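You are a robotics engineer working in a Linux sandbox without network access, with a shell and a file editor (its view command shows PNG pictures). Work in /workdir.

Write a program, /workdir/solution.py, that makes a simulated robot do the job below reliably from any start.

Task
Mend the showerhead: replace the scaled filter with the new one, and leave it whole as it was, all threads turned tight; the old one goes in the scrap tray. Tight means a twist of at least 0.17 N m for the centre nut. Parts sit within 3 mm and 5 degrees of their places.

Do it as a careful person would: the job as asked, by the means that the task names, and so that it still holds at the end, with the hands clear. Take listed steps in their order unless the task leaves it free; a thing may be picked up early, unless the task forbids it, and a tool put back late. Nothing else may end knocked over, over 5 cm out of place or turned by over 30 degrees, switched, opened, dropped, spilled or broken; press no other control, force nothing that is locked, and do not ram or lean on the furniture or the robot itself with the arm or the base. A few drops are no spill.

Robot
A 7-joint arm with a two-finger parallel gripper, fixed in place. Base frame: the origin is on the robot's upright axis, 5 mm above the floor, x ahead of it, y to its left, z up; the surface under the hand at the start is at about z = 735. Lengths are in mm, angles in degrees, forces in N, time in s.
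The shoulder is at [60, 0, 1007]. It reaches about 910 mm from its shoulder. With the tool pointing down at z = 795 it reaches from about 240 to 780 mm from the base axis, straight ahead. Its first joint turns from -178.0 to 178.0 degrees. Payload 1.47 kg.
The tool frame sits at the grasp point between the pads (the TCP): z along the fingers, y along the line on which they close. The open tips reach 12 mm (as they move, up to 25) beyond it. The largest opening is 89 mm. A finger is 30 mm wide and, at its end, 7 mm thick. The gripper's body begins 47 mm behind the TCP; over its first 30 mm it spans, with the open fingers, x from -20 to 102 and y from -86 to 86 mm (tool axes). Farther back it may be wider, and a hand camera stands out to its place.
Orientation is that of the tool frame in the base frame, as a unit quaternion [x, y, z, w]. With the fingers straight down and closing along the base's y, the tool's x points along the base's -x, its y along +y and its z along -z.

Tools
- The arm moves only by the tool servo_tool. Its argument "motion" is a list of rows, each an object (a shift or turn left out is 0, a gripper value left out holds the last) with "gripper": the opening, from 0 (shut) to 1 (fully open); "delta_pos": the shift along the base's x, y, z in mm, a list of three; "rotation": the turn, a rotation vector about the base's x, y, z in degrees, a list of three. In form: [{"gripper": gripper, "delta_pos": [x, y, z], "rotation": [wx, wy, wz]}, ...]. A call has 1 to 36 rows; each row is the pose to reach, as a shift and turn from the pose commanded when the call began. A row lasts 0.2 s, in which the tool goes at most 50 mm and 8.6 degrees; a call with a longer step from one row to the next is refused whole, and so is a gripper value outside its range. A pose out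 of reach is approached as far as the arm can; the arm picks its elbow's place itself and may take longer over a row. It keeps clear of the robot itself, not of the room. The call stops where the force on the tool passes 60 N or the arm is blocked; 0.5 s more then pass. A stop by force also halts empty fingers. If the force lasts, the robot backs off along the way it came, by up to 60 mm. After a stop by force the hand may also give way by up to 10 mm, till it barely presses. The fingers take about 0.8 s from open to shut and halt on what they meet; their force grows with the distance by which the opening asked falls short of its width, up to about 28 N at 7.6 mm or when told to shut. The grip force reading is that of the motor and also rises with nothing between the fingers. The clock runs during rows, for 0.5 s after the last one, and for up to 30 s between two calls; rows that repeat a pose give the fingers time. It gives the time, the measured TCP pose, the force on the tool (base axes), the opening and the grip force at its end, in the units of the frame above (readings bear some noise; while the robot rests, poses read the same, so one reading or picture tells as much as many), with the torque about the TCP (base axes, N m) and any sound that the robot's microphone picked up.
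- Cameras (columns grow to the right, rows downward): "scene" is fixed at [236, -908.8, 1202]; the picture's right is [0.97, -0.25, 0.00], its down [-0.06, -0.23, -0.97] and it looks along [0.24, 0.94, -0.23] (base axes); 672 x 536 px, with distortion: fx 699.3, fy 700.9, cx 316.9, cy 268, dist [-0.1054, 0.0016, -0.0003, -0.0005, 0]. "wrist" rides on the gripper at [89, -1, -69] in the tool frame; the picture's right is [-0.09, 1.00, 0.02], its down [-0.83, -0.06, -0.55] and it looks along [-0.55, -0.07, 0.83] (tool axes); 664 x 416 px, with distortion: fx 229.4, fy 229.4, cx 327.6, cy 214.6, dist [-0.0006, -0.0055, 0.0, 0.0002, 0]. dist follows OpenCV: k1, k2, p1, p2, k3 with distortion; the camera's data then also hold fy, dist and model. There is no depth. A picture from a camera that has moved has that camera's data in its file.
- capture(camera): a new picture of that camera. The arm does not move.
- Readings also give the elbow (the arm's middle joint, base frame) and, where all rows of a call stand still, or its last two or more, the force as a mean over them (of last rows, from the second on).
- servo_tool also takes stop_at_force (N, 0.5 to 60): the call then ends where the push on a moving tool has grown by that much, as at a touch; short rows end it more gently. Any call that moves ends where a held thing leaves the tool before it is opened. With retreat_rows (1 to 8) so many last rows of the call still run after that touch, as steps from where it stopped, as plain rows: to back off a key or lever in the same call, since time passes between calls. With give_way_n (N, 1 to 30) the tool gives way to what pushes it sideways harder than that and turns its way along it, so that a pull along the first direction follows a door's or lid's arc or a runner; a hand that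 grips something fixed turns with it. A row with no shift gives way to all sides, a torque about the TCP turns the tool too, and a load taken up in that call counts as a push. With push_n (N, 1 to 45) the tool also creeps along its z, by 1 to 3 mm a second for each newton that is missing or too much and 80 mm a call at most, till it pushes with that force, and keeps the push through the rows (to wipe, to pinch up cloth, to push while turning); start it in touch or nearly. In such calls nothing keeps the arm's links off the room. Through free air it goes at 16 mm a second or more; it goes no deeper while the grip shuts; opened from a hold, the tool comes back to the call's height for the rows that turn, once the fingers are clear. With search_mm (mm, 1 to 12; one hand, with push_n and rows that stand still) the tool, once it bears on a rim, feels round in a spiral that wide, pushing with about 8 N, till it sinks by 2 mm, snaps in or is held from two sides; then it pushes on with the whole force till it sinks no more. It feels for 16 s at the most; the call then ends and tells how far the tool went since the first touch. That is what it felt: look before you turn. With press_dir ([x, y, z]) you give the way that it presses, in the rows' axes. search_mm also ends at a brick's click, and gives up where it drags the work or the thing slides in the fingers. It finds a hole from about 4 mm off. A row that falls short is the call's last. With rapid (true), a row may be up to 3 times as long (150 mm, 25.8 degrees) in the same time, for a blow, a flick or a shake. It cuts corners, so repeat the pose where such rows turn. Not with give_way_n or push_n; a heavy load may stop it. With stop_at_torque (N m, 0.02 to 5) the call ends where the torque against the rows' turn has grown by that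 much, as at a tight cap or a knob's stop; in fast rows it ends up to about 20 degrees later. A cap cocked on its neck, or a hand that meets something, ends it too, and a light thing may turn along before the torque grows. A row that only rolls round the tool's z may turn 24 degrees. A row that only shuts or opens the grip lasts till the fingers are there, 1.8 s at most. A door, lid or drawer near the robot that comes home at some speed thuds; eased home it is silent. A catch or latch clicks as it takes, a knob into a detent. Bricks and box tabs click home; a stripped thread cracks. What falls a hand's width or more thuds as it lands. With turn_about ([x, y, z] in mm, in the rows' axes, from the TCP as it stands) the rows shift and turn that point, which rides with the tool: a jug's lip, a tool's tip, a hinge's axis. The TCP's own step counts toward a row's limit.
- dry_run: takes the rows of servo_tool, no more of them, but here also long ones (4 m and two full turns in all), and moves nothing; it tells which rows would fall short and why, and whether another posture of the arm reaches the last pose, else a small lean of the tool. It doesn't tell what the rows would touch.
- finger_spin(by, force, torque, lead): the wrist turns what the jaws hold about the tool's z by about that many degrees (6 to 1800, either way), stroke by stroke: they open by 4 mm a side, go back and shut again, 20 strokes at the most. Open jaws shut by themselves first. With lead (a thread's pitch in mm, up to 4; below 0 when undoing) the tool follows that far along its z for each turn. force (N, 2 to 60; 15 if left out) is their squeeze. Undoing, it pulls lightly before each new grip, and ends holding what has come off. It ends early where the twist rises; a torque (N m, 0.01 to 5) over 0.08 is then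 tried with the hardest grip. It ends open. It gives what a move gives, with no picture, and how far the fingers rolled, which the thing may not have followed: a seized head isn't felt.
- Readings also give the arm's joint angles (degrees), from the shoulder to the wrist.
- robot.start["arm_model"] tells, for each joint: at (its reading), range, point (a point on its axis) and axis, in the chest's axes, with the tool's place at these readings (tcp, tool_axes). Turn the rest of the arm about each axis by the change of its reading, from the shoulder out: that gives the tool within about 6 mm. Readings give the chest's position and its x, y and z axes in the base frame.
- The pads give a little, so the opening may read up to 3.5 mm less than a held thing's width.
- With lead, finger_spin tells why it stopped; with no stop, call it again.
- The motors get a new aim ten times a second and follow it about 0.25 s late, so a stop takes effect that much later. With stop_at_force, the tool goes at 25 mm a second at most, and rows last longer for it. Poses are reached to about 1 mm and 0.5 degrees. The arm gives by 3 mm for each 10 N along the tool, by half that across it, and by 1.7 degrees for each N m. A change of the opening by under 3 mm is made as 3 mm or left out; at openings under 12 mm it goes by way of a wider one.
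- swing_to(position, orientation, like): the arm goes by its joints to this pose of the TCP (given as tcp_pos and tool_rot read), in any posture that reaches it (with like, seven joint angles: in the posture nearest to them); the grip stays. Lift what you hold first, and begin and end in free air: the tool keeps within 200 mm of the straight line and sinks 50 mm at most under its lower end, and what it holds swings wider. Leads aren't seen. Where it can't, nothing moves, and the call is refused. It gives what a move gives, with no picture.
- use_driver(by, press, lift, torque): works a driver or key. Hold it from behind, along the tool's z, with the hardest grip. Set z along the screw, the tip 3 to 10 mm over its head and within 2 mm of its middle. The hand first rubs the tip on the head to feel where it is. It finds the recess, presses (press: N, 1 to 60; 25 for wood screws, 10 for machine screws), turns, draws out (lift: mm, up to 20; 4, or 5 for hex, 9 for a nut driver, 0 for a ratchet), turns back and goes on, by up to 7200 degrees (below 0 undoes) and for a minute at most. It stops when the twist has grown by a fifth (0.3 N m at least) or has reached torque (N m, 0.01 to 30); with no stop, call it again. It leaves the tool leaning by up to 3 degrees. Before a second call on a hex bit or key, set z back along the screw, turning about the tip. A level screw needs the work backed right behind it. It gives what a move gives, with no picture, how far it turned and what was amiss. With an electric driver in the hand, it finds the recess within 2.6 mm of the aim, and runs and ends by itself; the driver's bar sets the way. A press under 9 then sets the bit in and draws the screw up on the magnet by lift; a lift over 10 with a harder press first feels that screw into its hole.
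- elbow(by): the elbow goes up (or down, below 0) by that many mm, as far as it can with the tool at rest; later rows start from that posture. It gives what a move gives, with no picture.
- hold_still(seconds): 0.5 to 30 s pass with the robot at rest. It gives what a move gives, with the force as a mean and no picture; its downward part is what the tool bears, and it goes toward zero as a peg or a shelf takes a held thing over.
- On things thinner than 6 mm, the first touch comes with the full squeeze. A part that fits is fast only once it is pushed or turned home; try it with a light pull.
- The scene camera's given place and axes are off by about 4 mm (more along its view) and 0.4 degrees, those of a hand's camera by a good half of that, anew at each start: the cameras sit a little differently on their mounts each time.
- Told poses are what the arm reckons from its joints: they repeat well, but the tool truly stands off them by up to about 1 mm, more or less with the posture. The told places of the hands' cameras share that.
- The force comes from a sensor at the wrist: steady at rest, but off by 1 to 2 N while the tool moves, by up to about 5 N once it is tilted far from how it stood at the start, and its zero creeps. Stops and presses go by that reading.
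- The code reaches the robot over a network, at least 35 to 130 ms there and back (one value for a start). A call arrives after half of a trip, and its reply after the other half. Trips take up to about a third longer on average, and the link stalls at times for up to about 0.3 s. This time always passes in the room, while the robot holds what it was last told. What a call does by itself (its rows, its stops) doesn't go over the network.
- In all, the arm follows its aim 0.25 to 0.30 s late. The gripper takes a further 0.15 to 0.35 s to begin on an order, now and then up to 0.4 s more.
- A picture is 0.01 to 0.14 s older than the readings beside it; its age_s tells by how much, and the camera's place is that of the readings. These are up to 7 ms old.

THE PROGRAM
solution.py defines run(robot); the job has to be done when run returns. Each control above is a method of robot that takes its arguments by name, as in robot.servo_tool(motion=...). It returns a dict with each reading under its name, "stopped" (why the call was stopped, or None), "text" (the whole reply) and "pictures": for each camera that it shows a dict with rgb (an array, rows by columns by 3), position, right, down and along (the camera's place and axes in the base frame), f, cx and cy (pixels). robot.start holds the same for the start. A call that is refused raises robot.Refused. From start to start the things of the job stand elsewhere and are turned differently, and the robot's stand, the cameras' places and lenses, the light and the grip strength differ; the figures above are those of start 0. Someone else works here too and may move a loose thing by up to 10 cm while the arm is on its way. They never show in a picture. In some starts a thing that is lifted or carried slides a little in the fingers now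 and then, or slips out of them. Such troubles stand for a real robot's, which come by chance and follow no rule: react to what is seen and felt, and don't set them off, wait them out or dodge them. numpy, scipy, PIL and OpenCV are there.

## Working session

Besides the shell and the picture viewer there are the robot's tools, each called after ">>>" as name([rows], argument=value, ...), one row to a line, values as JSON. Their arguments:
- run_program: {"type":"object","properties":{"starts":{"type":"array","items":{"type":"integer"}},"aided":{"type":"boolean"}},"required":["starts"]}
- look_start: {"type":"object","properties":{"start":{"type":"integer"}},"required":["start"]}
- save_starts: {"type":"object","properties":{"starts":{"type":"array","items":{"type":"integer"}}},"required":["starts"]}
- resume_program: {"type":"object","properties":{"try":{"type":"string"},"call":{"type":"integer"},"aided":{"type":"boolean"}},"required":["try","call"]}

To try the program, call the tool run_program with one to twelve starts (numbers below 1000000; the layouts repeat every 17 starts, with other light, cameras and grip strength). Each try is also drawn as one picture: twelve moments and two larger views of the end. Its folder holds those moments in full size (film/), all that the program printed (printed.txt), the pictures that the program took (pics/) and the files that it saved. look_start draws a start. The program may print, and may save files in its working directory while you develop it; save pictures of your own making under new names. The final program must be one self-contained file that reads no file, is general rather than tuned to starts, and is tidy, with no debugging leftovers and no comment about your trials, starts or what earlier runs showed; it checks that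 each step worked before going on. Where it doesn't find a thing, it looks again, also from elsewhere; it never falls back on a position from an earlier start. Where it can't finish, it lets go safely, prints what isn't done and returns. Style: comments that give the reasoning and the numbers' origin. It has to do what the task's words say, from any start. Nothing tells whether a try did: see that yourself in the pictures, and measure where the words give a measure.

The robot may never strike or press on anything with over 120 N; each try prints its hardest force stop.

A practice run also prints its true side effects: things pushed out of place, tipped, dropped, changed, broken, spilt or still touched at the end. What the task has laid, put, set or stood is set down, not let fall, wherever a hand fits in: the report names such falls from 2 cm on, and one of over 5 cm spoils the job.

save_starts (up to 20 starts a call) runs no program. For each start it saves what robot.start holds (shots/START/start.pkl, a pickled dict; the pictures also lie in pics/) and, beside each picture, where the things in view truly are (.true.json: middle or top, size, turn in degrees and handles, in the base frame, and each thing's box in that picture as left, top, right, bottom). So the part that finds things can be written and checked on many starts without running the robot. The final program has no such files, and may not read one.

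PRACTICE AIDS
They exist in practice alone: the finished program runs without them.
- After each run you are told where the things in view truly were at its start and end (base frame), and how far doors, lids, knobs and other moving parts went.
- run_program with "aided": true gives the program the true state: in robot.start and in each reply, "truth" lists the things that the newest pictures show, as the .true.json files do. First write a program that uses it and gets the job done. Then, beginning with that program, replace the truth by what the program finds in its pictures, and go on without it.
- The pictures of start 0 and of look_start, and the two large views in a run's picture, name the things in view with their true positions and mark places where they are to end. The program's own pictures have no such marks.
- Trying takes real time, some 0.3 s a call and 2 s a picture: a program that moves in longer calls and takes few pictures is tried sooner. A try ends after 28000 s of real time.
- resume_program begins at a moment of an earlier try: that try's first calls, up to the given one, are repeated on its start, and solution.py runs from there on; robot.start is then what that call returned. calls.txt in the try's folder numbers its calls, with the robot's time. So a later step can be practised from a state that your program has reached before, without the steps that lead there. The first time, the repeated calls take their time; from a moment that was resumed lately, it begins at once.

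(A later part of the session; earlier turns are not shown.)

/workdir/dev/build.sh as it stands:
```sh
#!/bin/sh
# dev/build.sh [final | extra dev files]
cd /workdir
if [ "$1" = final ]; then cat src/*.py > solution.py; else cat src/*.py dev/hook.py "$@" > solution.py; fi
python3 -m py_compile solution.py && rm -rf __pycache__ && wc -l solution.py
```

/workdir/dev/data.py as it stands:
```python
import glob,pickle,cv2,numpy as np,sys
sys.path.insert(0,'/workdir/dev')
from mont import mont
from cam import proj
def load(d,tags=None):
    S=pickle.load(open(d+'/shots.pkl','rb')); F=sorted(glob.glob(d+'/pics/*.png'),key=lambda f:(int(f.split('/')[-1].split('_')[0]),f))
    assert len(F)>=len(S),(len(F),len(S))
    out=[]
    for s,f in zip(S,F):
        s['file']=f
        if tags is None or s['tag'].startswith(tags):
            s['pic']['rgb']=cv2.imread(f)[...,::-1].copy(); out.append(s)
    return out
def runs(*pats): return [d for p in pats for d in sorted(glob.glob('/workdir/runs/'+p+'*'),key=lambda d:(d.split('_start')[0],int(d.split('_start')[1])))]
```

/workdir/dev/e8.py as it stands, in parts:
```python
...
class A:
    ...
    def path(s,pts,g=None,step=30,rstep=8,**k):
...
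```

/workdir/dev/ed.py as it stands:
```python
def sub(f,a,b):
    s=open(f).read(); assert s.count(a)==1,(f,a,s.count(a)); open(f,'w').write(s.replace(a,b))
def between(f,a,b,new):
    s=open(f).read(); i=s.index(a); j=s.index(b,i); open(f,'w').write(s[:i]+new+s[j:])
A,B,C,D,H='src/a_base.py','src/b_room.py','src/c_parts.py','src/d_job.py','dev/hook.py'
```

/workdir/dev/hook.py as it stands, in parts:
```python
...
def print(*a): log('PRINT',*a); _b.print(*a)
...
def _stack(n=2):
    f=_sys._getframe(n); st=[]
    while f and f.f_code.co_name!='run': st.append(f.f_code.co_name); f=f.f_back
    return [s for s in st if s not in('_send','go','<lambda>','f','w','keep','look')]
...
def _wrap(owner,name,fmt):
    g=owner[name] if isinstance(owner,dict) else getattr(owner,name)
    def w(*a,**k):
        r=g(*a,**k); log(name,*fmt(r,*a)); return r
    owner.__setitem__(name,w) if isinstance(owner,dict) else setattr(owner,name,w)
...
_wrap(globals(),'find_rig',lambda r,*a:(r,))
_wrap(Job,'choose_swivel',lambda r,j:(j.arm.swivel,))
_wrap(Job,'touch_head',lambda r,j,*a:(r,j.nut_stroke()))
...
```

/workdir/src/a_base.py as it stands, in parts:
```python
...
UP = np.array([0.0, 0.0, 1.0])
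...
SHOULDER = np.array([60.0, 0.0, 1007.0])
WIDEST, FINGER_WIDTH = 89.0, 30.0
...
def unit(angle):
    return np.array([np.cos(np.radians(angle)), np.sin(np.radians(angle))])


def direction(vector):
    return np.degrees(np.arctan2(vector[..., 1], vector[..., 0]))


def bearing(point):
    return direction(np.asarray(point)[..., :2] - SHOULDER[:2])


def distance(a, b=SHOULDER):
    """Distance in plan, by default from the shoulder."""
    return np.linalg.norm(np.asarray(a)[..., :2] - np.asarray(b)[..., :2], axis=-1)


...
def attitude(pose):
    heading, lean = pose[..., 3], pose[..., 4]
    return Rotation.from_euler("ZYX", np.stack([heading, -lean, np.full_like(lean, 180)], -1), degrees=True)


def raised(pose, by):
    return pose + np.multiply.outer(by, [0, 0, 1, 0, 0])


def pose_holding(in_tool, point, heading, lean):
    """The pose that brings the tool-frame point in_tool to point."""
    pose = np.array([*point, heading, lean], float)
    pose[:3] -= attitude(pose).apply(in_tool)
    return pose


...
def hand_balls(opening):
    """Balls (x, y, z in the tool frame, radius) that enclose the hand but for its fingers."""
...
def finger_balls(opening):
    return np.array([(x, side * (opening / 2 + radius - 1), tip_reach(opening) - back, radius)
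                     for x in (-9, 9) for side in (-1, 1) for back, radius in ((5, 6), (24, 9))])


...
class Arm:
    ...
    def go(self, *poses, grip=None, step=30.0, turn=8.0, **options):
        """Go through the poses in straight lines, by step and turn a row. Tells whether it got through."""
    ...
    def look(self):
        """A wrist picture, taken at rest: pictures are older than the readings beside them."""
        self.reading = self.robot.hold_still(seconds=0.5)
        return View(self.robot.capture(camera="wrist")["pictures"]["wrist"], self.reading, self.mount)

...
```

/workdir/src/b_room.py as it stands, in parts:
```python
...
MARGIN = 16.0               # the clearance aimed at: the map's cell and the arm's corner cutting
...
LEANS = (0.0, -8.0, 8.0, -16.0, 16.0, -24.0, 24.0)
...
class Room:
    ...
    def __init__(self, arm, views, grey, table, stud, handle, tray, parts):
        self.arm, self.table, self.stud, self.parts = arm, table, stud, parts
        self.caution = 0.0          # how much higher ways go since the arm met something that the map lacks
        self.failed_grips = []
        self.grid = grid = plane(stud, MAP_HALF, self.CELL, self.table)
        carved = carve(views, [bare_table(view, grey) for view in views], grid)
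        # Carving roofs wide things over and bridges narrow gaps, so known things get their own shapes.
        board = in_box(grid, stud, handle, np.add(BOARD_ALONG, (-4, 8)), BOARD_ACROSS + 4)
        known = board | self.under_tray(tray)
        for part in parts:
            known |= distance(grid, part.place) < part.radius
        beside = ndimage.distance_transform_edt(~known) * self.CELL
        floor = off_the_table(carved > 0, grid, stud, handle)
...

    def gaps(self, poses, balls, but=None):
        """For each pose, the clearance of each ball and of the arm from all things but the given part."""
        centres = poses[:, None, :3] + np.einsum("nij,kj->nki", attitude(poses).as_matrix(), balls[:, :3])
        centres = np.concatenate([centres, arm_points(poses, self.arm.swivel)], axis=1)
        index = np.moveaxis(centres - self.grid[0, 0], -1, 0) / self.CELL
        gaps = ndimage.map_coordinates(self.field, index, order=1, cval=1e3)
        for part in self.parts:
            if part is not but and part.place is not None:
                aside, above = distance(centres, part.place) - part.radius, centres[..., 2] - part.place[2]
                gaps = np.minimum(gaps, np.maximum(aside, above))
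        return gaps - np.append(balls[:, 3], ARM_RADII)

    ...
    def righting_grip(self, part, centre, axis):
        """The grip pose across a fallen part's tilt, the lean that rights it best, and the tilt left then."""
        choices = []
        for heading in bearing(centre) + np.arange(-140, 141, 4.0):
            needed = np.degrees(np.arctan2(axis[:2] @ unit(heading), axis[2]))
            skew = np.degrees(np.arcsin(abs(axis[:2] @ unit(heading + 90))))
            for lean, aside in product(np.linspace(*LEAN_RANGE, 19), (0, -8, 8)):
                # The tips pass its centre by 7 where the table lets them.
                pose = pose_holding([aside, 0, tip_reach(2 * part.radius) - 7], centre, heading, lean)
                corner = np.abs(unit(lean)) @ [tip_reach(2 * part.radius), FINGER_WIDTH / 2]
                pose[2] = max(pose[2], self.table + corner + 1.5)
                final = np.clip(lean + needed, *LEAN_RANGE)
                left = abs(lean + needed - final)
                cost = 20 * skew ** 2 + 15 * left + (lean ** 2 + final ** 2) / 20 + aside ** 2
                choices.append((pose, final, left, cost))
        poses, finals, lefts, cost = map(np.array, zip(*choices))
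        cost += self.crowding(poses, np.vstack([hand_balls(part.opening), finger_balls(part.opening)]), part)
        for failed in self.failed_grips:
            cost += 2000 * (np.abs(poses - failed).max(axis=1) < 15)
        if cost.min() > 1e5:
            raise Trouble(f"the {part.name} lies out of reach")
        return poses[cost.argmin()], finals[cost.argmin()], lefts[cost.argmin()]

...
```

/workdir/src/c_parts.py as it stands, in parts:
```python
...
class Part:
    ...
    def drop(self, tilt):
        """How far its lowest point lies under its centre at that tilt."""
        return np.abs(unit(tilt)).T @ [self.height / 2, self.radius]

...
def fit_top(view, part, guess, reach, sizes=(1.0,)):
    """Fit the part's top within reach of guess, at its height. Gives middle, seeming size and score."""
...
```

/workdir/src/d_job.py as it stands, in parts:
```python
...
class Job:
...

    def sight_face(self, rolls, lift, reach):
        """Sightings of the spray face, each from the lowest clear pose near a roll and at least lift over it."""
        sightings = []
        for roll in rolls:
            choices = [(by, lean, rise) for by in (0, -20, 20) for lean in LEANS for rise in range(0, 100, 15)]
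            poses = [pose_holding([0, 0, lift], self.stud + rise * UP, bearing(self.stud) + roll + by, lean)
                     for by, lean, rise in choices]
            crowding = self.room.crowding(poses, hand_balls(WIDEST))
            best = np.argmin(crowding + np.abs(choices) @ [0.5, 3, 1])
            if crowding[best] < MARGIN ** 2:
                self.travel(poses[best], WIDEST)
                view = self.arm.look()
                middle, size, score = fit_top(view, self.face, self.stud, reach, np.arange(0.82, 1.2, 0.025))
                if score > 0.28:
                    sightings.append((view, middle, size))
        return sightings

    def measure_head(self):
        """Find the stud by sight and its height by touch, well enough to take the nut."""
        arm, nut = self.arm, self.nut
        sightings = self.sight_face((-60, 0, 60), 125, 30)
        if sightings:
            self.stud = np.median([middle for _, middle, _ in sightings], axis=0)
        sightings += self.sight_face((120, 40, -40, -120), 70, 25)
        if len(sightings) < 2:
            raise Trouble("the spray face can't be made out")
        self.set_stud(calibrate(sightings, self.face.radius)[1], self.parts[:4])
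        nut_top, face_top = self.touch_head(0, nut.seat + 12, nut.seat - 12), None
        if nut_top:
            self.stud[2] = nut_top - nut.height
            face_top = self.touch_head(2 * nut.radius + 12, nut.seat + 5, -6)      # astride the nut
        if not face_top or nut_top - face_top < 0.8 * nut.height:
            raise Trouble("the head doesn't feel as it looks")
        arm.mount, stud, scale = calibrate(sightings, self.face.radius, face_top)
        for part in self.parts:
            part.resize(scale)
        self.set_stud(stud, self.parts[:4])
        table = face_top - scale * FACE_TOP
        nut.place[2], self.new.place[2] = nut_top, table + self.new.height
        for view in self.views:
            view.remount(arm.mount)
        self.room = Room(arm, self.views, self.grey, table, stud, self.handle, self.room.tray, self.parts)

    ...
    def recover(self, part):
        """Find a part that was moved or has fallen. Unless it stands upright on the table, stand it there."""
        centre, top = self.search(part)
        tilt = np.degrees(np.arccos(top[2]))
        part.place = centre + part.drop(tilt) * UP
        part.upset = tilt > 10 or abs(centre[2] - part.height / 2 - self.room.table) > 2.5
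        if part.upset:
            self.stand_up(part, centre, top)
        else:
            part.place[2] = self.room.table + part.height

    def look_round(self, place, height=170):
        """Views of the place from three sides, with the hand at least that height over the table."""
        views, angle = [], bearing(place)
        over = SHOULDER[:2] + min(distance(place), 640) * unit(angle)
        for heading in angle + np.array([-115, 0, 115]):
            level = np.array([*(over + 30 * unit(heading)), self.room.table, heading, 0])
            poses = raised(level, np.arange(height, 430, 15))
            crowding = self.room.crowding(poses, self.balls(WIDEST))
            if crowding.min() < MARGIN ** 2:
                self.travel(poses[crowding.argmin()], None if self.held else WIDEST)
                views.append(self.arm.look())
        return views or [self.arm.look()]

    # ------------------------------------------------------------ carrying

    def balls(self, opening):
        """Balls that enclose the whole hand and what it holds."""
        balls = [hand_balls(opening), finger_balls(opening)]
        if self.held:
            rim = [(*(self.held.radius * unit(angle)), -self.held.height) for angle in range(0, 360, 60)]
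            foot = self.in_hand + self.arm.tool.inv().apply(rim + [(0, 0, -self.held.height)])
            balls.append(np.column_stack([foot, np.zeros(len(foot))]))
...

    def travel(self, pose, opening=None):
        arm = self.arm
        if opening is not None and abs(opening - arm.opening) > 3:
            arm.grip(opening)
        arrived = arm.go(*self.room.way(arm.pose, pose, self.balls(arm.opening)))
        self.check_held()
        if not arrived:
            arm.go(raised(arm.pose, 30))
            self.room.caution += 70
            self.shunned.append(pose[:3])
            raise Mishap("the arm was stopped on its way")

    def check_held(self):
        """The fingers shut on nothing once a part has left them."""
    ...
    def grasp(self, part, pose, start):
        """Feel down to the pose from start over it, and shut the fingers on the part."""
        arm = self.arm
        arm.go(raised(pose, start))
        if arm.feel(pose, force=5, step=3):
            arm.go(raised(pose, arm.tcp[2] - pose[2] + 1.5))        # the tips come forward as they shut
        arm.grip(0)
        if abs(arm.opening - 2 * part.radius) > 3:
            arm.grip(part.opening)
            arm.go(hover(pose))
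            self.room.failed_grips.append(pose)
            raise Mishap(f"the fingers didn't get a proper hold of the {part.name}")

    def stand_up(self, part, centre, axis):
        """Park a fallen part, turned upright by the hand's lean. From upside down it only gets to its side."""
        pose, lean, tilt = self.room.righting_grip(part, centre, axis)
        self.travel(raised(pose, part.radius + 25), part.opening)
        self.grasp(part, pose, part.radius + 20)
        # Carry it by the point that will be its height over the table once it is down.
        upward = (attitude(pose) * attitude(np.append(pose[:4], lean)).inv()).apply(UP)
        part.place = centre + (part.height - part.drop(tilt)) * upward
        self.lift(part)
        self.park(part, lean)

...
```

View /workdir/runs/038_start203/film.png

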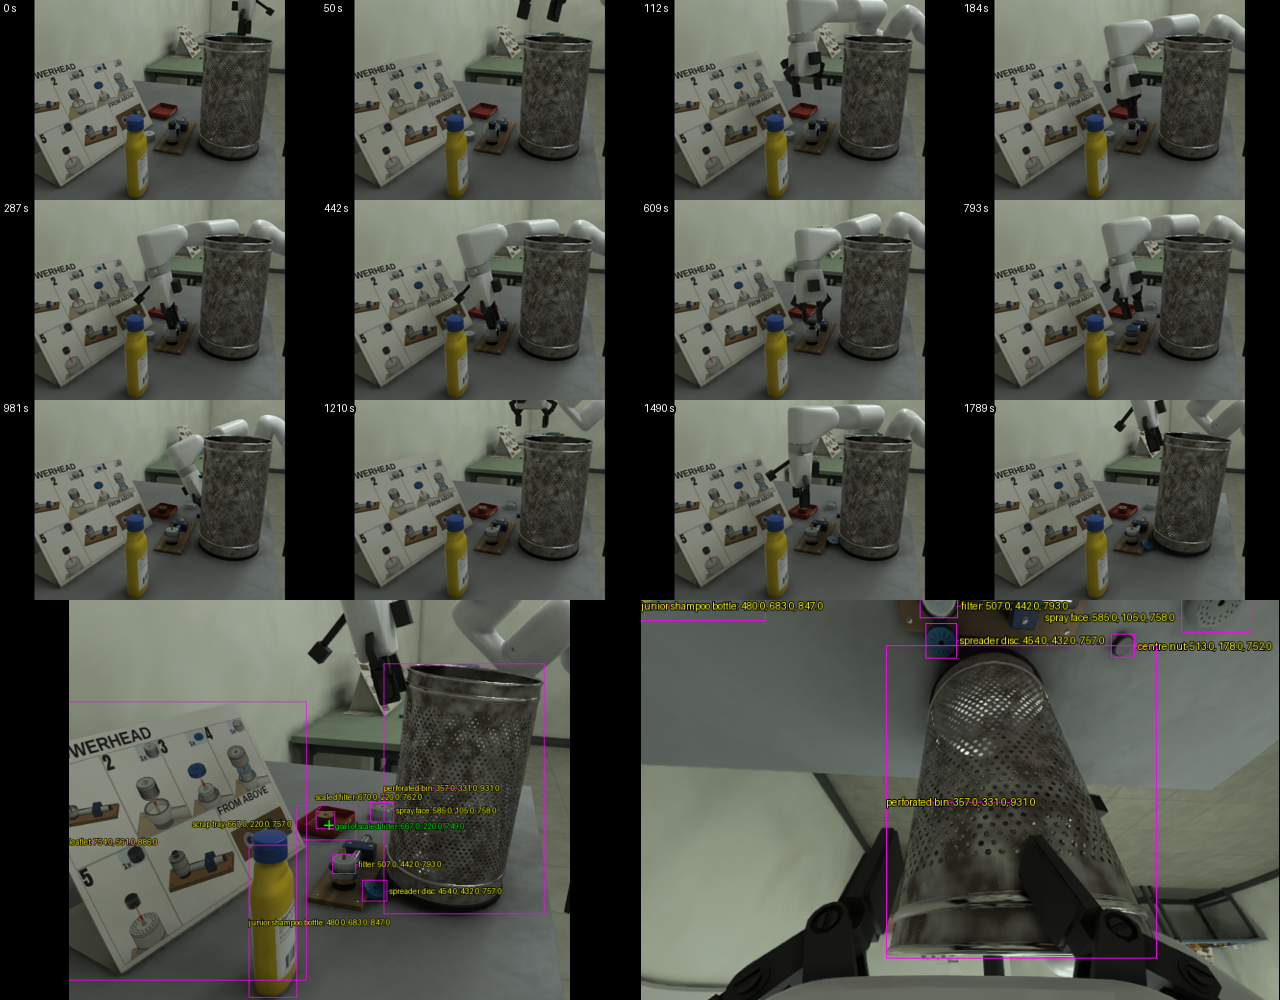

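```bash
cd /workdir; cat > dev/t42.py <<'E'
import sys,re; sys.path.insert(0,'/workdir/dev')
from data import *
for f in ('a_base','b_room','c_parts','d_job'): exec(open(f'/workdir/src/{f}.py').read())
for d,c in (('038_start203',(340,342)),('038_start186',(323,379)),('038_start178',(566,469)),('038_start145',(246,762))):
    z=np.load(f'runs/{d}/room.npz'); h=z['h']; out=[]
    for a in range(0,360,30):
        r=np.arange(60,220,2.); p=np.array(c)+r[:,None]*unit(a); v=ndimage.map_coordinates(h,((p-z['o'][:2])/6).T,order=0,cval=400)
        out.append(int(r[np.argmax(np.append(v[:-1]<300,True))]))
    print(d,out)
z=np.load('runs/038_start203/room.npz')
solid=z['h'][...,None]>np.arange(0,485,6.); F=6*np.where(solid,.5-ndimage.distance_transform_edt(solid),ndimage.distance_transform_edt(~solid)-.5)
for P in ([448.4,400.4,1079,14.5,-24],[467.9,397.5,871.4,14.5,-24]):
    P=np.array(P); b=np.vstack([hand_balls(61),finger_balls(61)]); c=P[:3]+attitude(P).apply(b[:,:3])
    print((ndimage.map_coordinates(F,(c-z['o']).T/6,order=1)-b[:,3]).round(), (distance(c,(340,342))-b[:,3]).round())
E
python3 dev/t42.py; f=runs/038_start203/mycalls.txt; sed -n '1138,1142p;1166,1171p' $f | cut -c1-200; grep "travel/look_round" $f | awk '{print $5}' | sed -n 1,22p | cut -d')' -f1 | tr '\n' ' '; sed -n '/^def likely_cells/,$p' src/c_parts.py | head -90
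```

```text
038_start203 [112, 116, 112, 104, 106, 100, 118, 128, 132, 108, 104, 108]
038_start186 [116, 120, 118, 108, 104, 102, 114, 116, 126, 116, 112, 114]
038_start178 [96, 112, 218, 218, 108, 92, 86, 70, 94, 100, 102, 102]
038_start145 [98, 98, 112, 218, 144, 98, 96, 98, 98, 96, 104, 98]
[ 98. 106.  52.  62. -48. -48. -48. -48.  30.  48.  22.  29.  30.   9.
  10.  13.  -8.  -3.  17.  22.   8.  13.] [212. 208.  98. 127. 143. 159. 175. 191. 125. 153. 136. 116. 130. 117.
 117. 123.  99. 104. 132. 137. 116. 120.]
[ 74.  94. -15.  13.  30.  57.  80. 100.   4.  19.   4.   6.  18.   7.
 -13.  -9.  -7.  -4.   3.   7.   8.  11.] [229. 225. 114. 144. 160. 176. 192. 209. 141. 165. 149. 134. 150. 136.
 130. 135. 118. 123. 145. 150. 134. 139.]
1112 serv grip/travel 1731.3 (([423.9,403.9,1144.8,160.1,0.]),([-0.1,1.2,-0.3])) F [-0.5, 0.0, -1.1] Tz -0.01 o 58.8 j3 92.9 mean force: [-0.44, 0.11, -1.1]
1113 serv travel/stand_up 1734.8 (([432.1,402.2,1148.7,99.,-6.]),([-0.4,0.8,0.5])) F [-0.5, -0.2, -1.1] Tz -0.01 o 58.8 j3 76.3
1114 serv travel/stand_up 1737.9 (([441.2,400.4,1100.7,31.2,-12.7]),([2.2,-0.8,2.8])) F [5.7, -0.3, 5.4] Tz 0.18 o 60.5 j3 65.7
1115 serv travel/stand_up 1739.0 (([454.9,397.6,1076.7,-2.7,-22.7]),([-11.4,3.,23.4])) F [1.1, 0.8, -2.1] Tz 0.04 o 60.1 j3 64.2 stopped in row 3: the held thing left the tool; the commanded pose is n
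1116 serv travel/stand_up 1740.0 (([443.5,400.6,1130.1,14.4,-14.2]),([0.9,-0.5,-7.5])) F [2.3, -0.3, -0.8] Tz 0.05 o 59.1 j3 58.2 out of reach, approached as far as the arm can: row 1 (row 1: the arm 
1139 serv grip/travel 1774.7 (([436.3,406.5,1144.8,159.4,0.]),([-1.3,-0.1,0.1])) F [-0.5, 0.2, -1.2] Tz -0.01 o 58.8 j3 99.2 mean force: [-0.33, 0.25, -1.32]
1140 serv travel/approach 1778.0 (([442.8,404.6,1146.8,100.1,0.]),([-1.5,0.5,-0.2])) F [-0.3, 0.3, -1.3] Tz -0.01 o 58.8 j3 93.2
1141 serv travel/approach 1780.7 (([450.,402.6,1146.8,34.2,0.]),([-1.,0.5,0.3])) F [-0.3, 0.7, -1.3] Tz -0.01 o 58.8 j3 82.1
1142 serv travel/approach 1784.0 (([460.7,399.5,1058.8,14.5,-13.1]),([-3.1,0.6,19.1])) F [12.6, 13.0, 34.1] Tz 0.3 o 66.0 j3 77.2
1143 serv travel/approach 1785.6 (([467.9,397.5,871.4,14.5,-24.]),([-19.5,2.9,207.7])) F [-1.6, 3.8, 0.5] Tz 0.13 o 64.7 j3 70.1 stopped in row 4: the force on the tool passed its limit at 113 N (the 
1144 serv travel/approach 1786.7 (([448.4,400.4,1109.1,13.9,-17.9]),([4.1,-2.1,-20.8])) F [2.1, 1.2, 0.3] Tz 0.03 o 60.1 j3 67.5 out of reach, approached as far as the arm can: row 1 (row 1: the arm i
(([469.,217.7,1066.,5.7,-10.7] (([486.8,227.1,1079.8,28.,0.] (([474.2,228.1,1091.8,85.5,0.] (([458.8,229.3,1079.8,143.,0.] (([436.3,231.1,1079.8,143.,0.] (([432.7,216.1,1127.8,92.,0.] (([428.1,197.5,1127.8,28.2,0.] (([428.1,197.5,1129.8,28.2,0.] (([402.8,199.3,1137.8,85.7,0.] (([377.6,201.2,1144.8,143.2,0.] (([492.3,216.5,944.3,137.4,25.8] (([489.8,222.,1016.3,82.7,12.9] (([487.4,227.4,1079.8,28.,0.] (([474.8,228.4,1091.8,85.5,0.] (([459.3,229.6,1079.8,143.,0.] (([436.9,231.4,1079.8,143.,0.] (([462.9,229.5,1119.8,85.5,0.] (([488.9,227.5,1084.8,27.9,0.] (([463.7,229.5,1116.8,85.4,0.] (([438.5,231.5,1084.8,142.9,0.] (([469.4,213.6,937.5,-43.7,-8.2] (([481.4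,221.8,1045.5,5.1,-2.6] def likely_cells(views, grey, part, grid):
    """The grid points at which most views show something other than bare table, and of the part's hue."""
    bare = np.array([view.sample(grid, bare_table(view, grey)) for view in views])
    colours = np.array([view.sample(grid, cv2.GaussianBlur(view.log, (0, 0), 1.5) - grey) for view in views])
    warmth, count = colours @ [1, 0, -1], np.isfinite(bare).sum(axis=0)
    alike = ((warmth > part.warmth[0]) & (warmth < part.warmth[1]) & (bare < 0.8)).sum(axis=0)
    return (alike > 0.3 * count) & ((bare > 0.8).sum(axis=0) <= 0.2 * count) & (count >= min(2, len(views)))


def slid(part, top, before, after):
    """How far the held part has moved in the fingers since the view before, which had its top at top.

    The camera rides with the fingers, so the part should still fill the very same pixels.
    """
    cell, reach = 0.2, 20
    grid = plane(top, 0.66 * part.radius + reach * cell, cell, top[2])
    was, now = [before.sample(grid, view.log.mean(axis=2)) for view in (before, after)]
    was, now = [cv2.GaussianBlur(patch, (0, 0), 2) - cv2.GaussianBlur(patch, (0, 0), 8) for patch in (was, now)]
    match = cv2.matchTemplate(now, was[reach:-reach, reach:-reach], cv2.TM_CCOEFF_NORMED)
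    return cell * distance(np.unravel_index(match.argmax(), match.shape), (reach, reach))


def calibrate(sightings, radius, height=None):
    """Find the camera's mount and the spray face's middle and scale from (view, middle, size) sightings.

    An error of the mount turns with the hand while the face stays put, which tells them apart.
    Only the camera's place along the tool needs the face's height, as felt.
    """
    rim = np.column_stack([unit(np.arange(0, 360, 60.0)).T, np.zeros(6)]) * radius
    seen = [view.project(middle + size * rim) for view, middle, size in sightings]

    def misses(unknown):
        pixels = []
        for (view, _, _), target in zip(sightings, seen):
            view.remount(unknown[:6])
            pixels.append((view.project(unknown[6:9] + unknown[9] * rim) - target).ravel() / 0.8)
        felt = [] if height is None else [(unknown[8] - height) / 0.1]
        return np.concatenate([*pixels, unknown[:3] / 2.5, unknown[3:6] / 0.25, felt])     # the mount's stated spread

    before = [view.mount for view, _, _ in sightings]
    fit = least_squares(misses, [0] * 6 + [*sightings[-1][1], 1.0], loss="soft_l1", f_scale=2.0)
    for (view, _, _), mount in zip(sightings, before):
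        view.remount(mount)
    return fit.x[:6], fit.x[6:9], fit.x[9]
```

```bash
cd /workdir && grep -h -o '"name": "[a-z ]*bin"[^}]*' -r shots/*/pics/*.true.json 2>/dev/null | head -2 | cut -c1-300; python3 - <<'E'
import glob,json
S=set()
for f in glob.glob('shots/**/*.true.json',recursive=True):
    d=json.load(open(f)); d=d if isinstance(d,list) else d.get('things',[])
    for t in d:
        if 'bin' in t['name']: S.add(str(t.get('size')))
print(S)
exec(open('dev/ed.py').read())
s=open(D).read()
a=s.index('    def sight_face('); b=s.index('    def measure_head(')
s=s[:a]+'''    def views_of(self, point, in_tool, rolls, leeway):
        """Views with the point at in_tool, each from a clear pose near a roll; if need be, up to leeway higher."""
        views, choices = [], list(product((0, -20, 20), LEANS, range(0, leeway, 15)))
        for roll in rolls:
            poses = [pose_holding(in_tool, point + rise * UP, bearing(point) + roll + by, lean)
                     for by, lean, rise in choices]
            crowding = self.room.crowding(poses, self.balls(WIDEST))
            best = np.argmin(crowding + np.abs(choices) @ [0.5, 3, 100 / leeway])
            if crowding[best] < MARGIN ** 2:
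                self.travel(poses[best], WIDEST)
                views.append(self.arm.look())
        return views

    def sight_face(self, rolls, lift, reach):
        """Sightings of the spray face, each a view with the face's middle and size in it."""
        fits = [(view, *fit_top(view, self.face, self.stud, reach, np.arange(0.82, 1.2, 0.025)))
                for view in self.views_of(self.stud, [0, 0, lift], rolls, 100)]
        return [(view, middle, size) for view, middle, size, score in fits if score > 0.28]

'''+s[b:]
a=s.index('    def look_round('); b=s.index('    # ------------------------------------------------------------ carrying')
s=s[:a]+'''    def look_round(self, place, height=170):
        """Views of the place from three sides, with the hand at least that height over the table."""
        point = np.append(SHOULDER[:2] + min(distance(place), 640) * unit(bearing(place)), self.room.table)
        return self.views_of(point, [-30, 0, height], (-115, 0, 115), 430 - height) or [self.arm.look()]

'''+s[b:]
open(D,'w').write(s)
sub(D,'''        tilt = np.degrees(np.arccos(top[2]))
        part.place = centre''','''        tilt = np.degrees(np.arccos(top[2]))
        if self.room.in_the_open(part, centre):         # with nothing to lean on, it rests on an end or its side
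            tilt = 90 * round(tilt / 90)
            top = np.append(unit(tilt)[1] * unit(direction(top)), unit(tilt)[0])
            centre = np.append(centre[:2], self.room.table + part.drop(tilt))
        part.place = centre''')
sub(B,'''    def gaps(self, poses''','''    def in_the_open(self, part, centre):
        """Whether the part, with its centre there, touches nothing but the table."""
        reach = np.hypot(part.radius, part.height / 2)
        return not self.heights[distance(self.grid, centre) < reach].any() and all(
            distance(centre, other.place) > reach + other.radius for other in self.parts if other is not part)

    def gaps(self, poses''')
sub(D,'''    def travel(self, pose, opening=None):
        arm = self.arm
''','''    def travel(self, pose, opening=None):
        """Go to the pose. Where the way leaves less room than the map is sure of, feel along it."""
        arm = self.arm
''')
sub(D,'''        arrived = arm.go(*self.room.way(arm.pose, pose, self.balls(arm.opening)))
        self.check_held()
        if not arrived:
            arm.go(raised(arm.pose, 30))
''','''        start, balls = arm.pose, self.balls(arm.opening)
        way = np.array(self.room.way(start, pose, balls))
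        narrow = self.room.gaps(way, balls).min() < self.room.CELL / 2
        arrived = arm.go(*way, stop_at_force=10) if narrow else arm.go(*way)
        self.check_held()
        if not arrived:
            passed = np.linalg.norm(way - arm.pose, axis=1).argmin()
            arm.go(*way[:passed][::-1], start)
''')
sub(H,"_wrap(Job,'choose_swivel'","_wrap(Room,'way',lambda r,s,a,b,balls:(lambda g:('gap %.0f'%g.min(),np.unravel_index(g.argmin(),g.shape),g.shape,_stack()[1:3]))(s.gaps(np.array(r),balls)))\n_wrap(Job,'choose_swivel'")
E
dev/build.sh; sed -n '/^def fit_body/,/^def likely/p' src/c_parts.py; cat dev/extra_lay.py
```

```text
"name": "perforated bin", "centre": [340.0, 342.0, 925.0], "size": [202.0, 202.0, 360.0], "yaw": 41.0, "tilt": 0, "foot_top_z": [745.0, 1105.0], "box": [448, 130, 649, 466]
"name": "perforated bin", "centre": [340.0, 342.0, 925.0], "size": [202.0, 202.0, 360.0], "yaw": 41.0, "tilt": 0, "foot_top_z": [745.0, 1105.0], "box": [494, -29, 738, 275]
{'[202.0, 202.0, 360.0]'}
1672 solution.py
def fit_body(part, views, centres):
    """Fit the part, however it lies, near any of the centres. Gives score, centre and axis."""
    axes = [(*(np.sin(tilt) * unit(angle)), np.cos(tilt))
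            for tilt, step in ((0, 360), (0.35, 60), (0.75, 36), (np.pi / 2, 40)) for angle in range(0, 360, step)]
    bodies = np.array([(*centre, *axis) for centre in centres for axis in axes])
    pixel = np.linalg.norm(centres.mean(axis=0) - views[0].eye) / views[0].picture["f"]
    chance = np.random.default_rng(0)
    # Keep the best and scatter new ones round them, ever closer and on ever sharper edges.
    for spread in 2.5 * 0.75 ** np.arange(9):
        edges = []
        for view in views:
            image = np.where(view.hand_mask(), np.nan, edge_map(view.log, max(0.6 * spread / pixel, 0.7)))
            edges.append(np.float32(np.dstack([image.real, image.imag]) / (np.abs(image) + 0.05)[..., None]))
        scores = np.concatenate([outline_scores(part, views, edges, bodies[first:first + 5000])
                                 for first in range(0, len(bodies), 5000)])
        best = bodies[np.argsort(-scores)[:int(60 * spread)]]
        bodies = np.repeat(best, 30, axis=0)
        bodies += chance.normal(0, 0.7 * spread, bodies.shape) * np.repeat([1, 1 / part.radius], 3)
        bodies[:, 3:] = normalised(bodies[:, 3:])
    return scores.max(), best[0, :3], best[0, 3:]


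def top_direction(part, views, centre, axis):
    """Which way the fitted part's top faces, as told by the end that shows best."""
    if not len(part.underside):
        return axis * np.sign(axis[2])
    view, axis = max(product(views, (axis, -axis)), key=lambda pair: normalised(pair[0].eye - centre) @ pair[1])
    cell, aside = 0.4, normalised(np.cross(axis, view.eye - centre))
    end = plane((0, 0), part.radius + 6, cell, part.height / 2)
    edges, dots, _, _ = marks(view, centre + end @ [aside, np.cross(axis, aside), axis], cell)
    scores = ring_scores(replace(part, edges=part.underside, dots=()), edges, dots, cell)
    return -axis if scores[distance(end, (0, 0)) < 2].max() > 0.35 else axis


def likely_cells(views, grey, part, grid):

# dev: lay parts on their side, flipped and on the board's edge; then the job goes on
def _nm(p): return {'new filter':'filter'}.get(p.name,p.name)
def _tr(p): return _SPY.truth.get(_nm(p))
def _quiet(f,*a):
    try: f(*a)
    except Mishap as e:
        if "doesn't stand" not in str(e): raise
_DONE=set()
def _lay(j,p):
    if p.name in _DONE: return
    _DONE.add(p.name)
    rng=np.random.default_rng(int(j.stud[0]*100+p.radius)); a=j.arm; what=rng.choice(['edge','side','flip'][:1 if p is j.disc else 2 if p is j.new else 3])
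    log('DROP',p.name,what)
    if what=='edge':
        j.take(p,j.seat)
        xy=j.stud[:2]+unit(j.handle+90)*rng.choice([-1,1])*(BOARD_ACROSS+p.radius*rng.uniform(.4,.8))+unit(j.handle)*rng.uniform(-50,-10)
        pl=np.append(xy,j.room.table+p.height+11); j.set_down(p,pl,j.room.grip_heading(p,pl,a.pose[4],a.pose[3])[1],a.pose[4])
    else:
        j.approach(p,None)
        _quiet(j.stand_up,p,p.place-UP*p.height/2,-UP)
        if what=='flip':
            c,t=j.search(p); _quiet(j.stand_up,p,c,-t)
    p.upset=True; log('DROP laid',_tr(p)['tilt'])
_steps=Job.steps
def _s(j):
    s=_steps(j); out=s[:7]
    for p,st in zip((j.new,j.disc,j.face,j.nut),s[7:]): out+=[('lay',lambda p=p:_lay(j,p)),st]
    return out
Job.steps=_s
```

```bash
cd /workdir && cat dev/extra_lay.py >> solution.py
```

```text
(no output)
```

>>> run_program(starts=[203,33,1,7], aided=true)

```text
start 203: the program ran to its end; ended at 1422 s after 857 calls; force stops 0; side effects: none; picture: runs/039_start203/film.png
truly, at the start (base frame, mm): filter middle [596.0, 446.0, 758.0], turned 101.0 degrees; spray face middle [507.0, 442.0, 805.0], turned -79.0 degrees; centre nut middle [507.0, 442.0, 825.0], turned -79.0 degrees; scrap top [667.0, 220.0, 749.0], turned -88.0 degrees; perforated bin middle [340.0, 342.0, 925.0], turned 41.0 degrees
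truly, at the end (base frame, mm): filter middle [507.0, 442.0, 793.0], turned 137.0 degrees; spreader disc middle [436.0, 456.0, 754.0], turned -59.0 degrees; spray face middle [478.0, 178.0, 758.0], turned -79.0 degrees; centre nut middle [568.0, 197.0, 752.0], turned -30.0 degrees; scaled filter middle [670.0, 221.0, 762.0], turned -79.0 degrees; scrap top [667.0, 220.0, 749.0], turned -88.0 degrees; perforated bin middle [339.0, 341.0, 925.0], turned 40.0 degrees; junior shampoo bottle middle [480.0, 683.0, 847.0], turned 104.0 degrees; leaflet middle [754.0, 561.0, 886.0], turned -91.0 degrees; scrap tray middle [667.0, 220.0, 757.0], turned -88.0 degrees
Mishap: the centre nut slipped out of the fingers.
LEANT 1169.2 [445.7, 456.3, 819.3]
LEANT 1271.2 [459.7, 459.5, 844.7]
Mishap: the fingers didn't get a proper hold of the spreader disc.
Mishap: the fingers didn't get a proper hold of the spreader disc.
Mishap: the arm was stopped on its way.
Mishap: the arm was stopped on its way.
Mishap: the arm was stopped on its way.
Mishap: the arm was stopped on its way.
LEANT 1404.3 [470.4, 448.6, 949.3]
Mishap: the arm was stopped on its way.
Mishap: the arm was stopped on its way.
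Mishap: the arm was stopped on its way.
Mishap: the arm was stopped on its way.
Mishap: the arm was stopped on its way.
Mishap: the arm was stopped on its way.
Stopped: 12 attempts have failed. Not done: refit the spreader disc, lay, refit the spray face, lay, screw the centre nut tight.

start 33: the program ran to its end; ended at 3070 s after 1877 calls; force stops 0; side effects: none; picture: runs/039_start33/film.png
truly, at the start (base frame, mm): filter middle [596.0, 446.0, 758.0], turned 101.0 degrees; spray face middle [507.0, 442.0, 805.0], turned -79.0 degrees; centre nut middle [507.0, 442.0, 825.0], turned -79.0 degrees; scrap top [667.0, 220.0, 749.0], turned -88.0 degrees; perforated bin middle [340.0, 342.0, 925.0], turned 41.0 degrees
truly, at the end (base frame, mm): spray face middle [507.0, 441.0, 805.0], turned -30.0 degrees; centre nut middle [507.0, 442.0, 825.0], turned -47.0 degrees; scaled filter middle [663.0, 224.0, 762.0], turned -79.0 degrees; scrap top [667.0, 220.0, 749.0], turned -88.0 degrees; perforated bin middle [330.0, 360.0, 925.0], turned 44.0 degrees; junior shampoo bottle middle [480.0, 683.0, 847.0], turned 104.0 degrees; leaflet middle [754.0, 561.0, 886.0], turned -91.0 degrees; scrap tray middle [667.0, 220.0, 757.0], turned -88.0 degrees
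LEANT 1237.1 [437.5, 452.6, 863.1]
LEANT 1239.9 [464.1, 414.9, 1071.5]
Mishap: the arm was stopped on its way.
Mishap: the spray face doesn't stand where it was put.
LEANT 1894.5 [566.9, 493.6, 885.0]
LEANT 1897.2 [535.7, 479.2, 928.3]
Mishap: the arm was stopped on its way.
Mishap: the arm was stopped on its way.
LEANT 2079.3 [561.1, 497.9, 885.0]
LEANT 2080.4 [564.5, 495.8, 892.0]
LEANT 2083.2 [539.4, 476.6, 970.0]
Mishap: the arm was stopped on its way.
LEANT 2190.4 [566.7, 493.3, 871.1]
LEANT 2191.6 [565.0, 494.0, 869.3]
Mishap: the arm was stopped on its way.
LEANT 2297.4 [557.3, 494.5, 809.7]
The centre nut is down on the face and tight at 0.37 N m.
The showerhead is mended.

start 1: the program ran to its end; ended at 1334 s after 772 calls; force stops 0; side effects: none; picture: runs/039_start1/film.png
truly, at the start (base frame, mm): filter middle [507.0, 559.0, 764.0], turned 5.0 degrees; spray face middle [539.0, 398.0, 815.0], turned -89.0 degrees; centre nut middle [539.0, 398.0, 837.0], turned 92.0 degrees; scrap top [662.0, 137.0, 754.0], turned -78.0 degrees; toilet roll middle [400.0, 253.0, 799.0], turned 34.0 degrees; scrap tray middle [662.0, 137.0, 762.0], turned -78.0 degrees
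truly, at the end (base frame, mm): spray face middle [539.0, 399.0, 815.0], turned -87.0 degrees; centre nut middle [539.0, 398.0, 837.0], turned 100.0 degrees; scaled filter middle [664.0, 140.0, 768.0], turned -89.0 degrees; scrap top [662.0, 137.0, 754.0], turned -78.0 degrees; toilet roll middle [400.0, 253.0, 799.0], turned 34.0 degrees; scrap tray middle [662.0, 137.0, 762.0], turned -78.0 degrees; leaflet middle [879.0, 314.0, 886.0], turned -81.0 degrees
Mishap: the new filter doesn't stand where it was put.
Mishap: the arm was stopped on its way.
The centre nut is down on the face and tight at 0.38 N m.
The showerhead is mended.

start 7: the program ran to its end; ended at 1263 s after 724 calls; force stops 0; side effects: none; picture: runs/039_start7/film.png
truly, at the start (base frame, mm): filter middle [476.0, 479.0, 752.0], turned -162.0 degrees; spray face middle [581.0, 363.0, 799.0], turned -82.0 degrees; centre nut middle [581.0, 363.0, 821.0], turned -116.0 degrees; scrap top [739.0, 118.0, 743.0], turned -70.0 degrees
truly, at the end (base frame, mm): spray face middle [582.0, 364.0, 799.0], turned -85.0 degrees; centre nut middle [581.0, 363.0, 820.0], turned -16.0 degrees; scaled filter middle [737.0, 120.0, 756.0], turned -82.0 degrees; scrap top [739.0, 118.0, 743.0], turned -70.0 degrees; leaflet middle [787.0, 519.0, 877.0], turned -97.0 degrees; scrap tray middle [739.0, 118.0, 751.0], turned -70.0 degrees
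Mishap: the spray face slipped out of the fingers.
The centre nut is down on the face and tight at 0.34 N m.
The showerhead is mended.
```

```bash
cd /workdir && for s in 1 7 33; do echo == $s; f=runs/039_start$s; grep -c "^way" $f/log.txt; grep "^way\|DROP\|PRINT Mis" $f/log.txt | awk '$1!="way" || $3<6' | sed 's/np.int64//g' | cut -c1-100; done; grep -B5 -A1 "was stopped" runs/039_start1/mycalls.txt | cut -c1-300
```

```text
== 1
81
DROP new filter side
DROP laid 90
PRINT Mishap: the new filter doesn't stand where it was put.
DROP spreader disc edge
DROP laid 0
DROP spray face edge
DROP laid 0
DROP centre nut flip
PRINT Mishap: the arm was stopped on its way.
== 7
93
DROP new filter edge
DROP laid 21
DROP spreader disc edge
DROP laid 20
DROP spray face side
PRINT Mishap: the spray face slipped out of the fingers.
DROP centre nut edge
DROP laid 38
== 33
131
way gap 5 (11, 12) (12, 35) ['views_of', 'sight_face']
way gap 1 (7, 12) (8, 35) ['unscrew', 'take']
DROP new filter edge
way gap -35 (15, 0) (16, 42) ['set_down', '_lay']
DROP laid 19
way gap -9 (0, 18) (38, 35) ['views_of', 'look_round']
way gap -9 (28, 17) (30, 35) ['stand_up', 'recover']
way gap -4 (1, 17) (30, 42) ['set_down', 'park']
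DROP spreader disc edge
way gap -31 (25, 35) (26, 42) ['set_down', '_lay']
PRINT Mishap: the arm was stopped on its way.
DROP spray face flip
DROP laid 150
PRINT Mishap: the spray face doesn't stand where it was put.
DROP centre nut edge
DROP laid 34
way gap -14 (23, 29) (24, 35) ['stand_up', 'recover']
PRINT Mishap: the arm was stopped on its way.
PRINT Mishap: the arm was stopped on its way.
way gap -14 (23, 29) (24, 35) ['stand_up', 'recover']
PRINT Mishap: the arm was stopped on its way.
way gap -14 (23, 29) (24, 35) ['stand_up', 'recover']
PRINT Mishap: the arm was stopped on its way.
way gap -15 (7, 29) (8, 35) ['stand_up', 'recover']
way gap -9 (0, 40) (42, 42) ['set_down', 'park']
603 serv lift/stand_up 1020.0 (([434.,485.3,805.5,103.7,-32.]),([0.2,-0.6,0.6])) F [-0.7, -0.1, -0.3] Tz 0.04 o 25.6 j3 150.3
# way gap 19 (10, 30) (20, 42) ['set_down', 'park']
604 serv travel/set_down 1027.4 (([414.5,482.9,805.5,-13.,55.5]),([3.3,-0.3,23.9])) F [-0.5, -0.3, -0.4] Tz 0.02 o 25.6 j3 122.9 out of reach, approached as far as the arm can: row 31 (row 31: the arm would meet the robot's body; short by 
605 elbo keep_elbow/travel 1029.1  F [-0.1, -0.5, -0.1] Tz 0.03 o 25.6 j3 154.7
606 serv travel/set_down 1035.5 (([434.,485.3,805.5,103.7,-32.]),([0.7,-0.1,0.])) F [-0.5, 0.0, 0.0] Tz 0.03 o 25.6 j3 147.7
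# PRINT Mishap: the arm was stopped on its way.
# way gap 54 (12, 16) (14, 42) ['set_down', 'park']
```

```bash
cd /workdir && python3 - <<'E'
exec(open('dev/ed.py').read())
sub(D,'''            self.room.failed_grips.append(pose)
''','')
sub(D,'''        pose, lean, tilt = self.room.righting_grip(part, centre, axis)
''','''        pose, lean, tilt = self.room.righting_grip(part, centre, axis)
        self.room.tried_grips.append(pose)
''')
sub(B,"        self.failed_grips = []\n","        self.tried_grips = []       # on fallen parts; a second attempt takes another grip\n")
sub(B,'''        for failed in self.failed_grips:
            cost += 2000 * (np.abs(poses - failed).max(axis=1) < 15)''','''        for tried in self.tried_grips:
            cost += 2000 * (np.abs(poses - tried).max(axis=1) < 15)''')
E
dev/build.sh; mkdir -p bak/040; cp src/*.py bak/040/
```

```text
1672 solution.py
```

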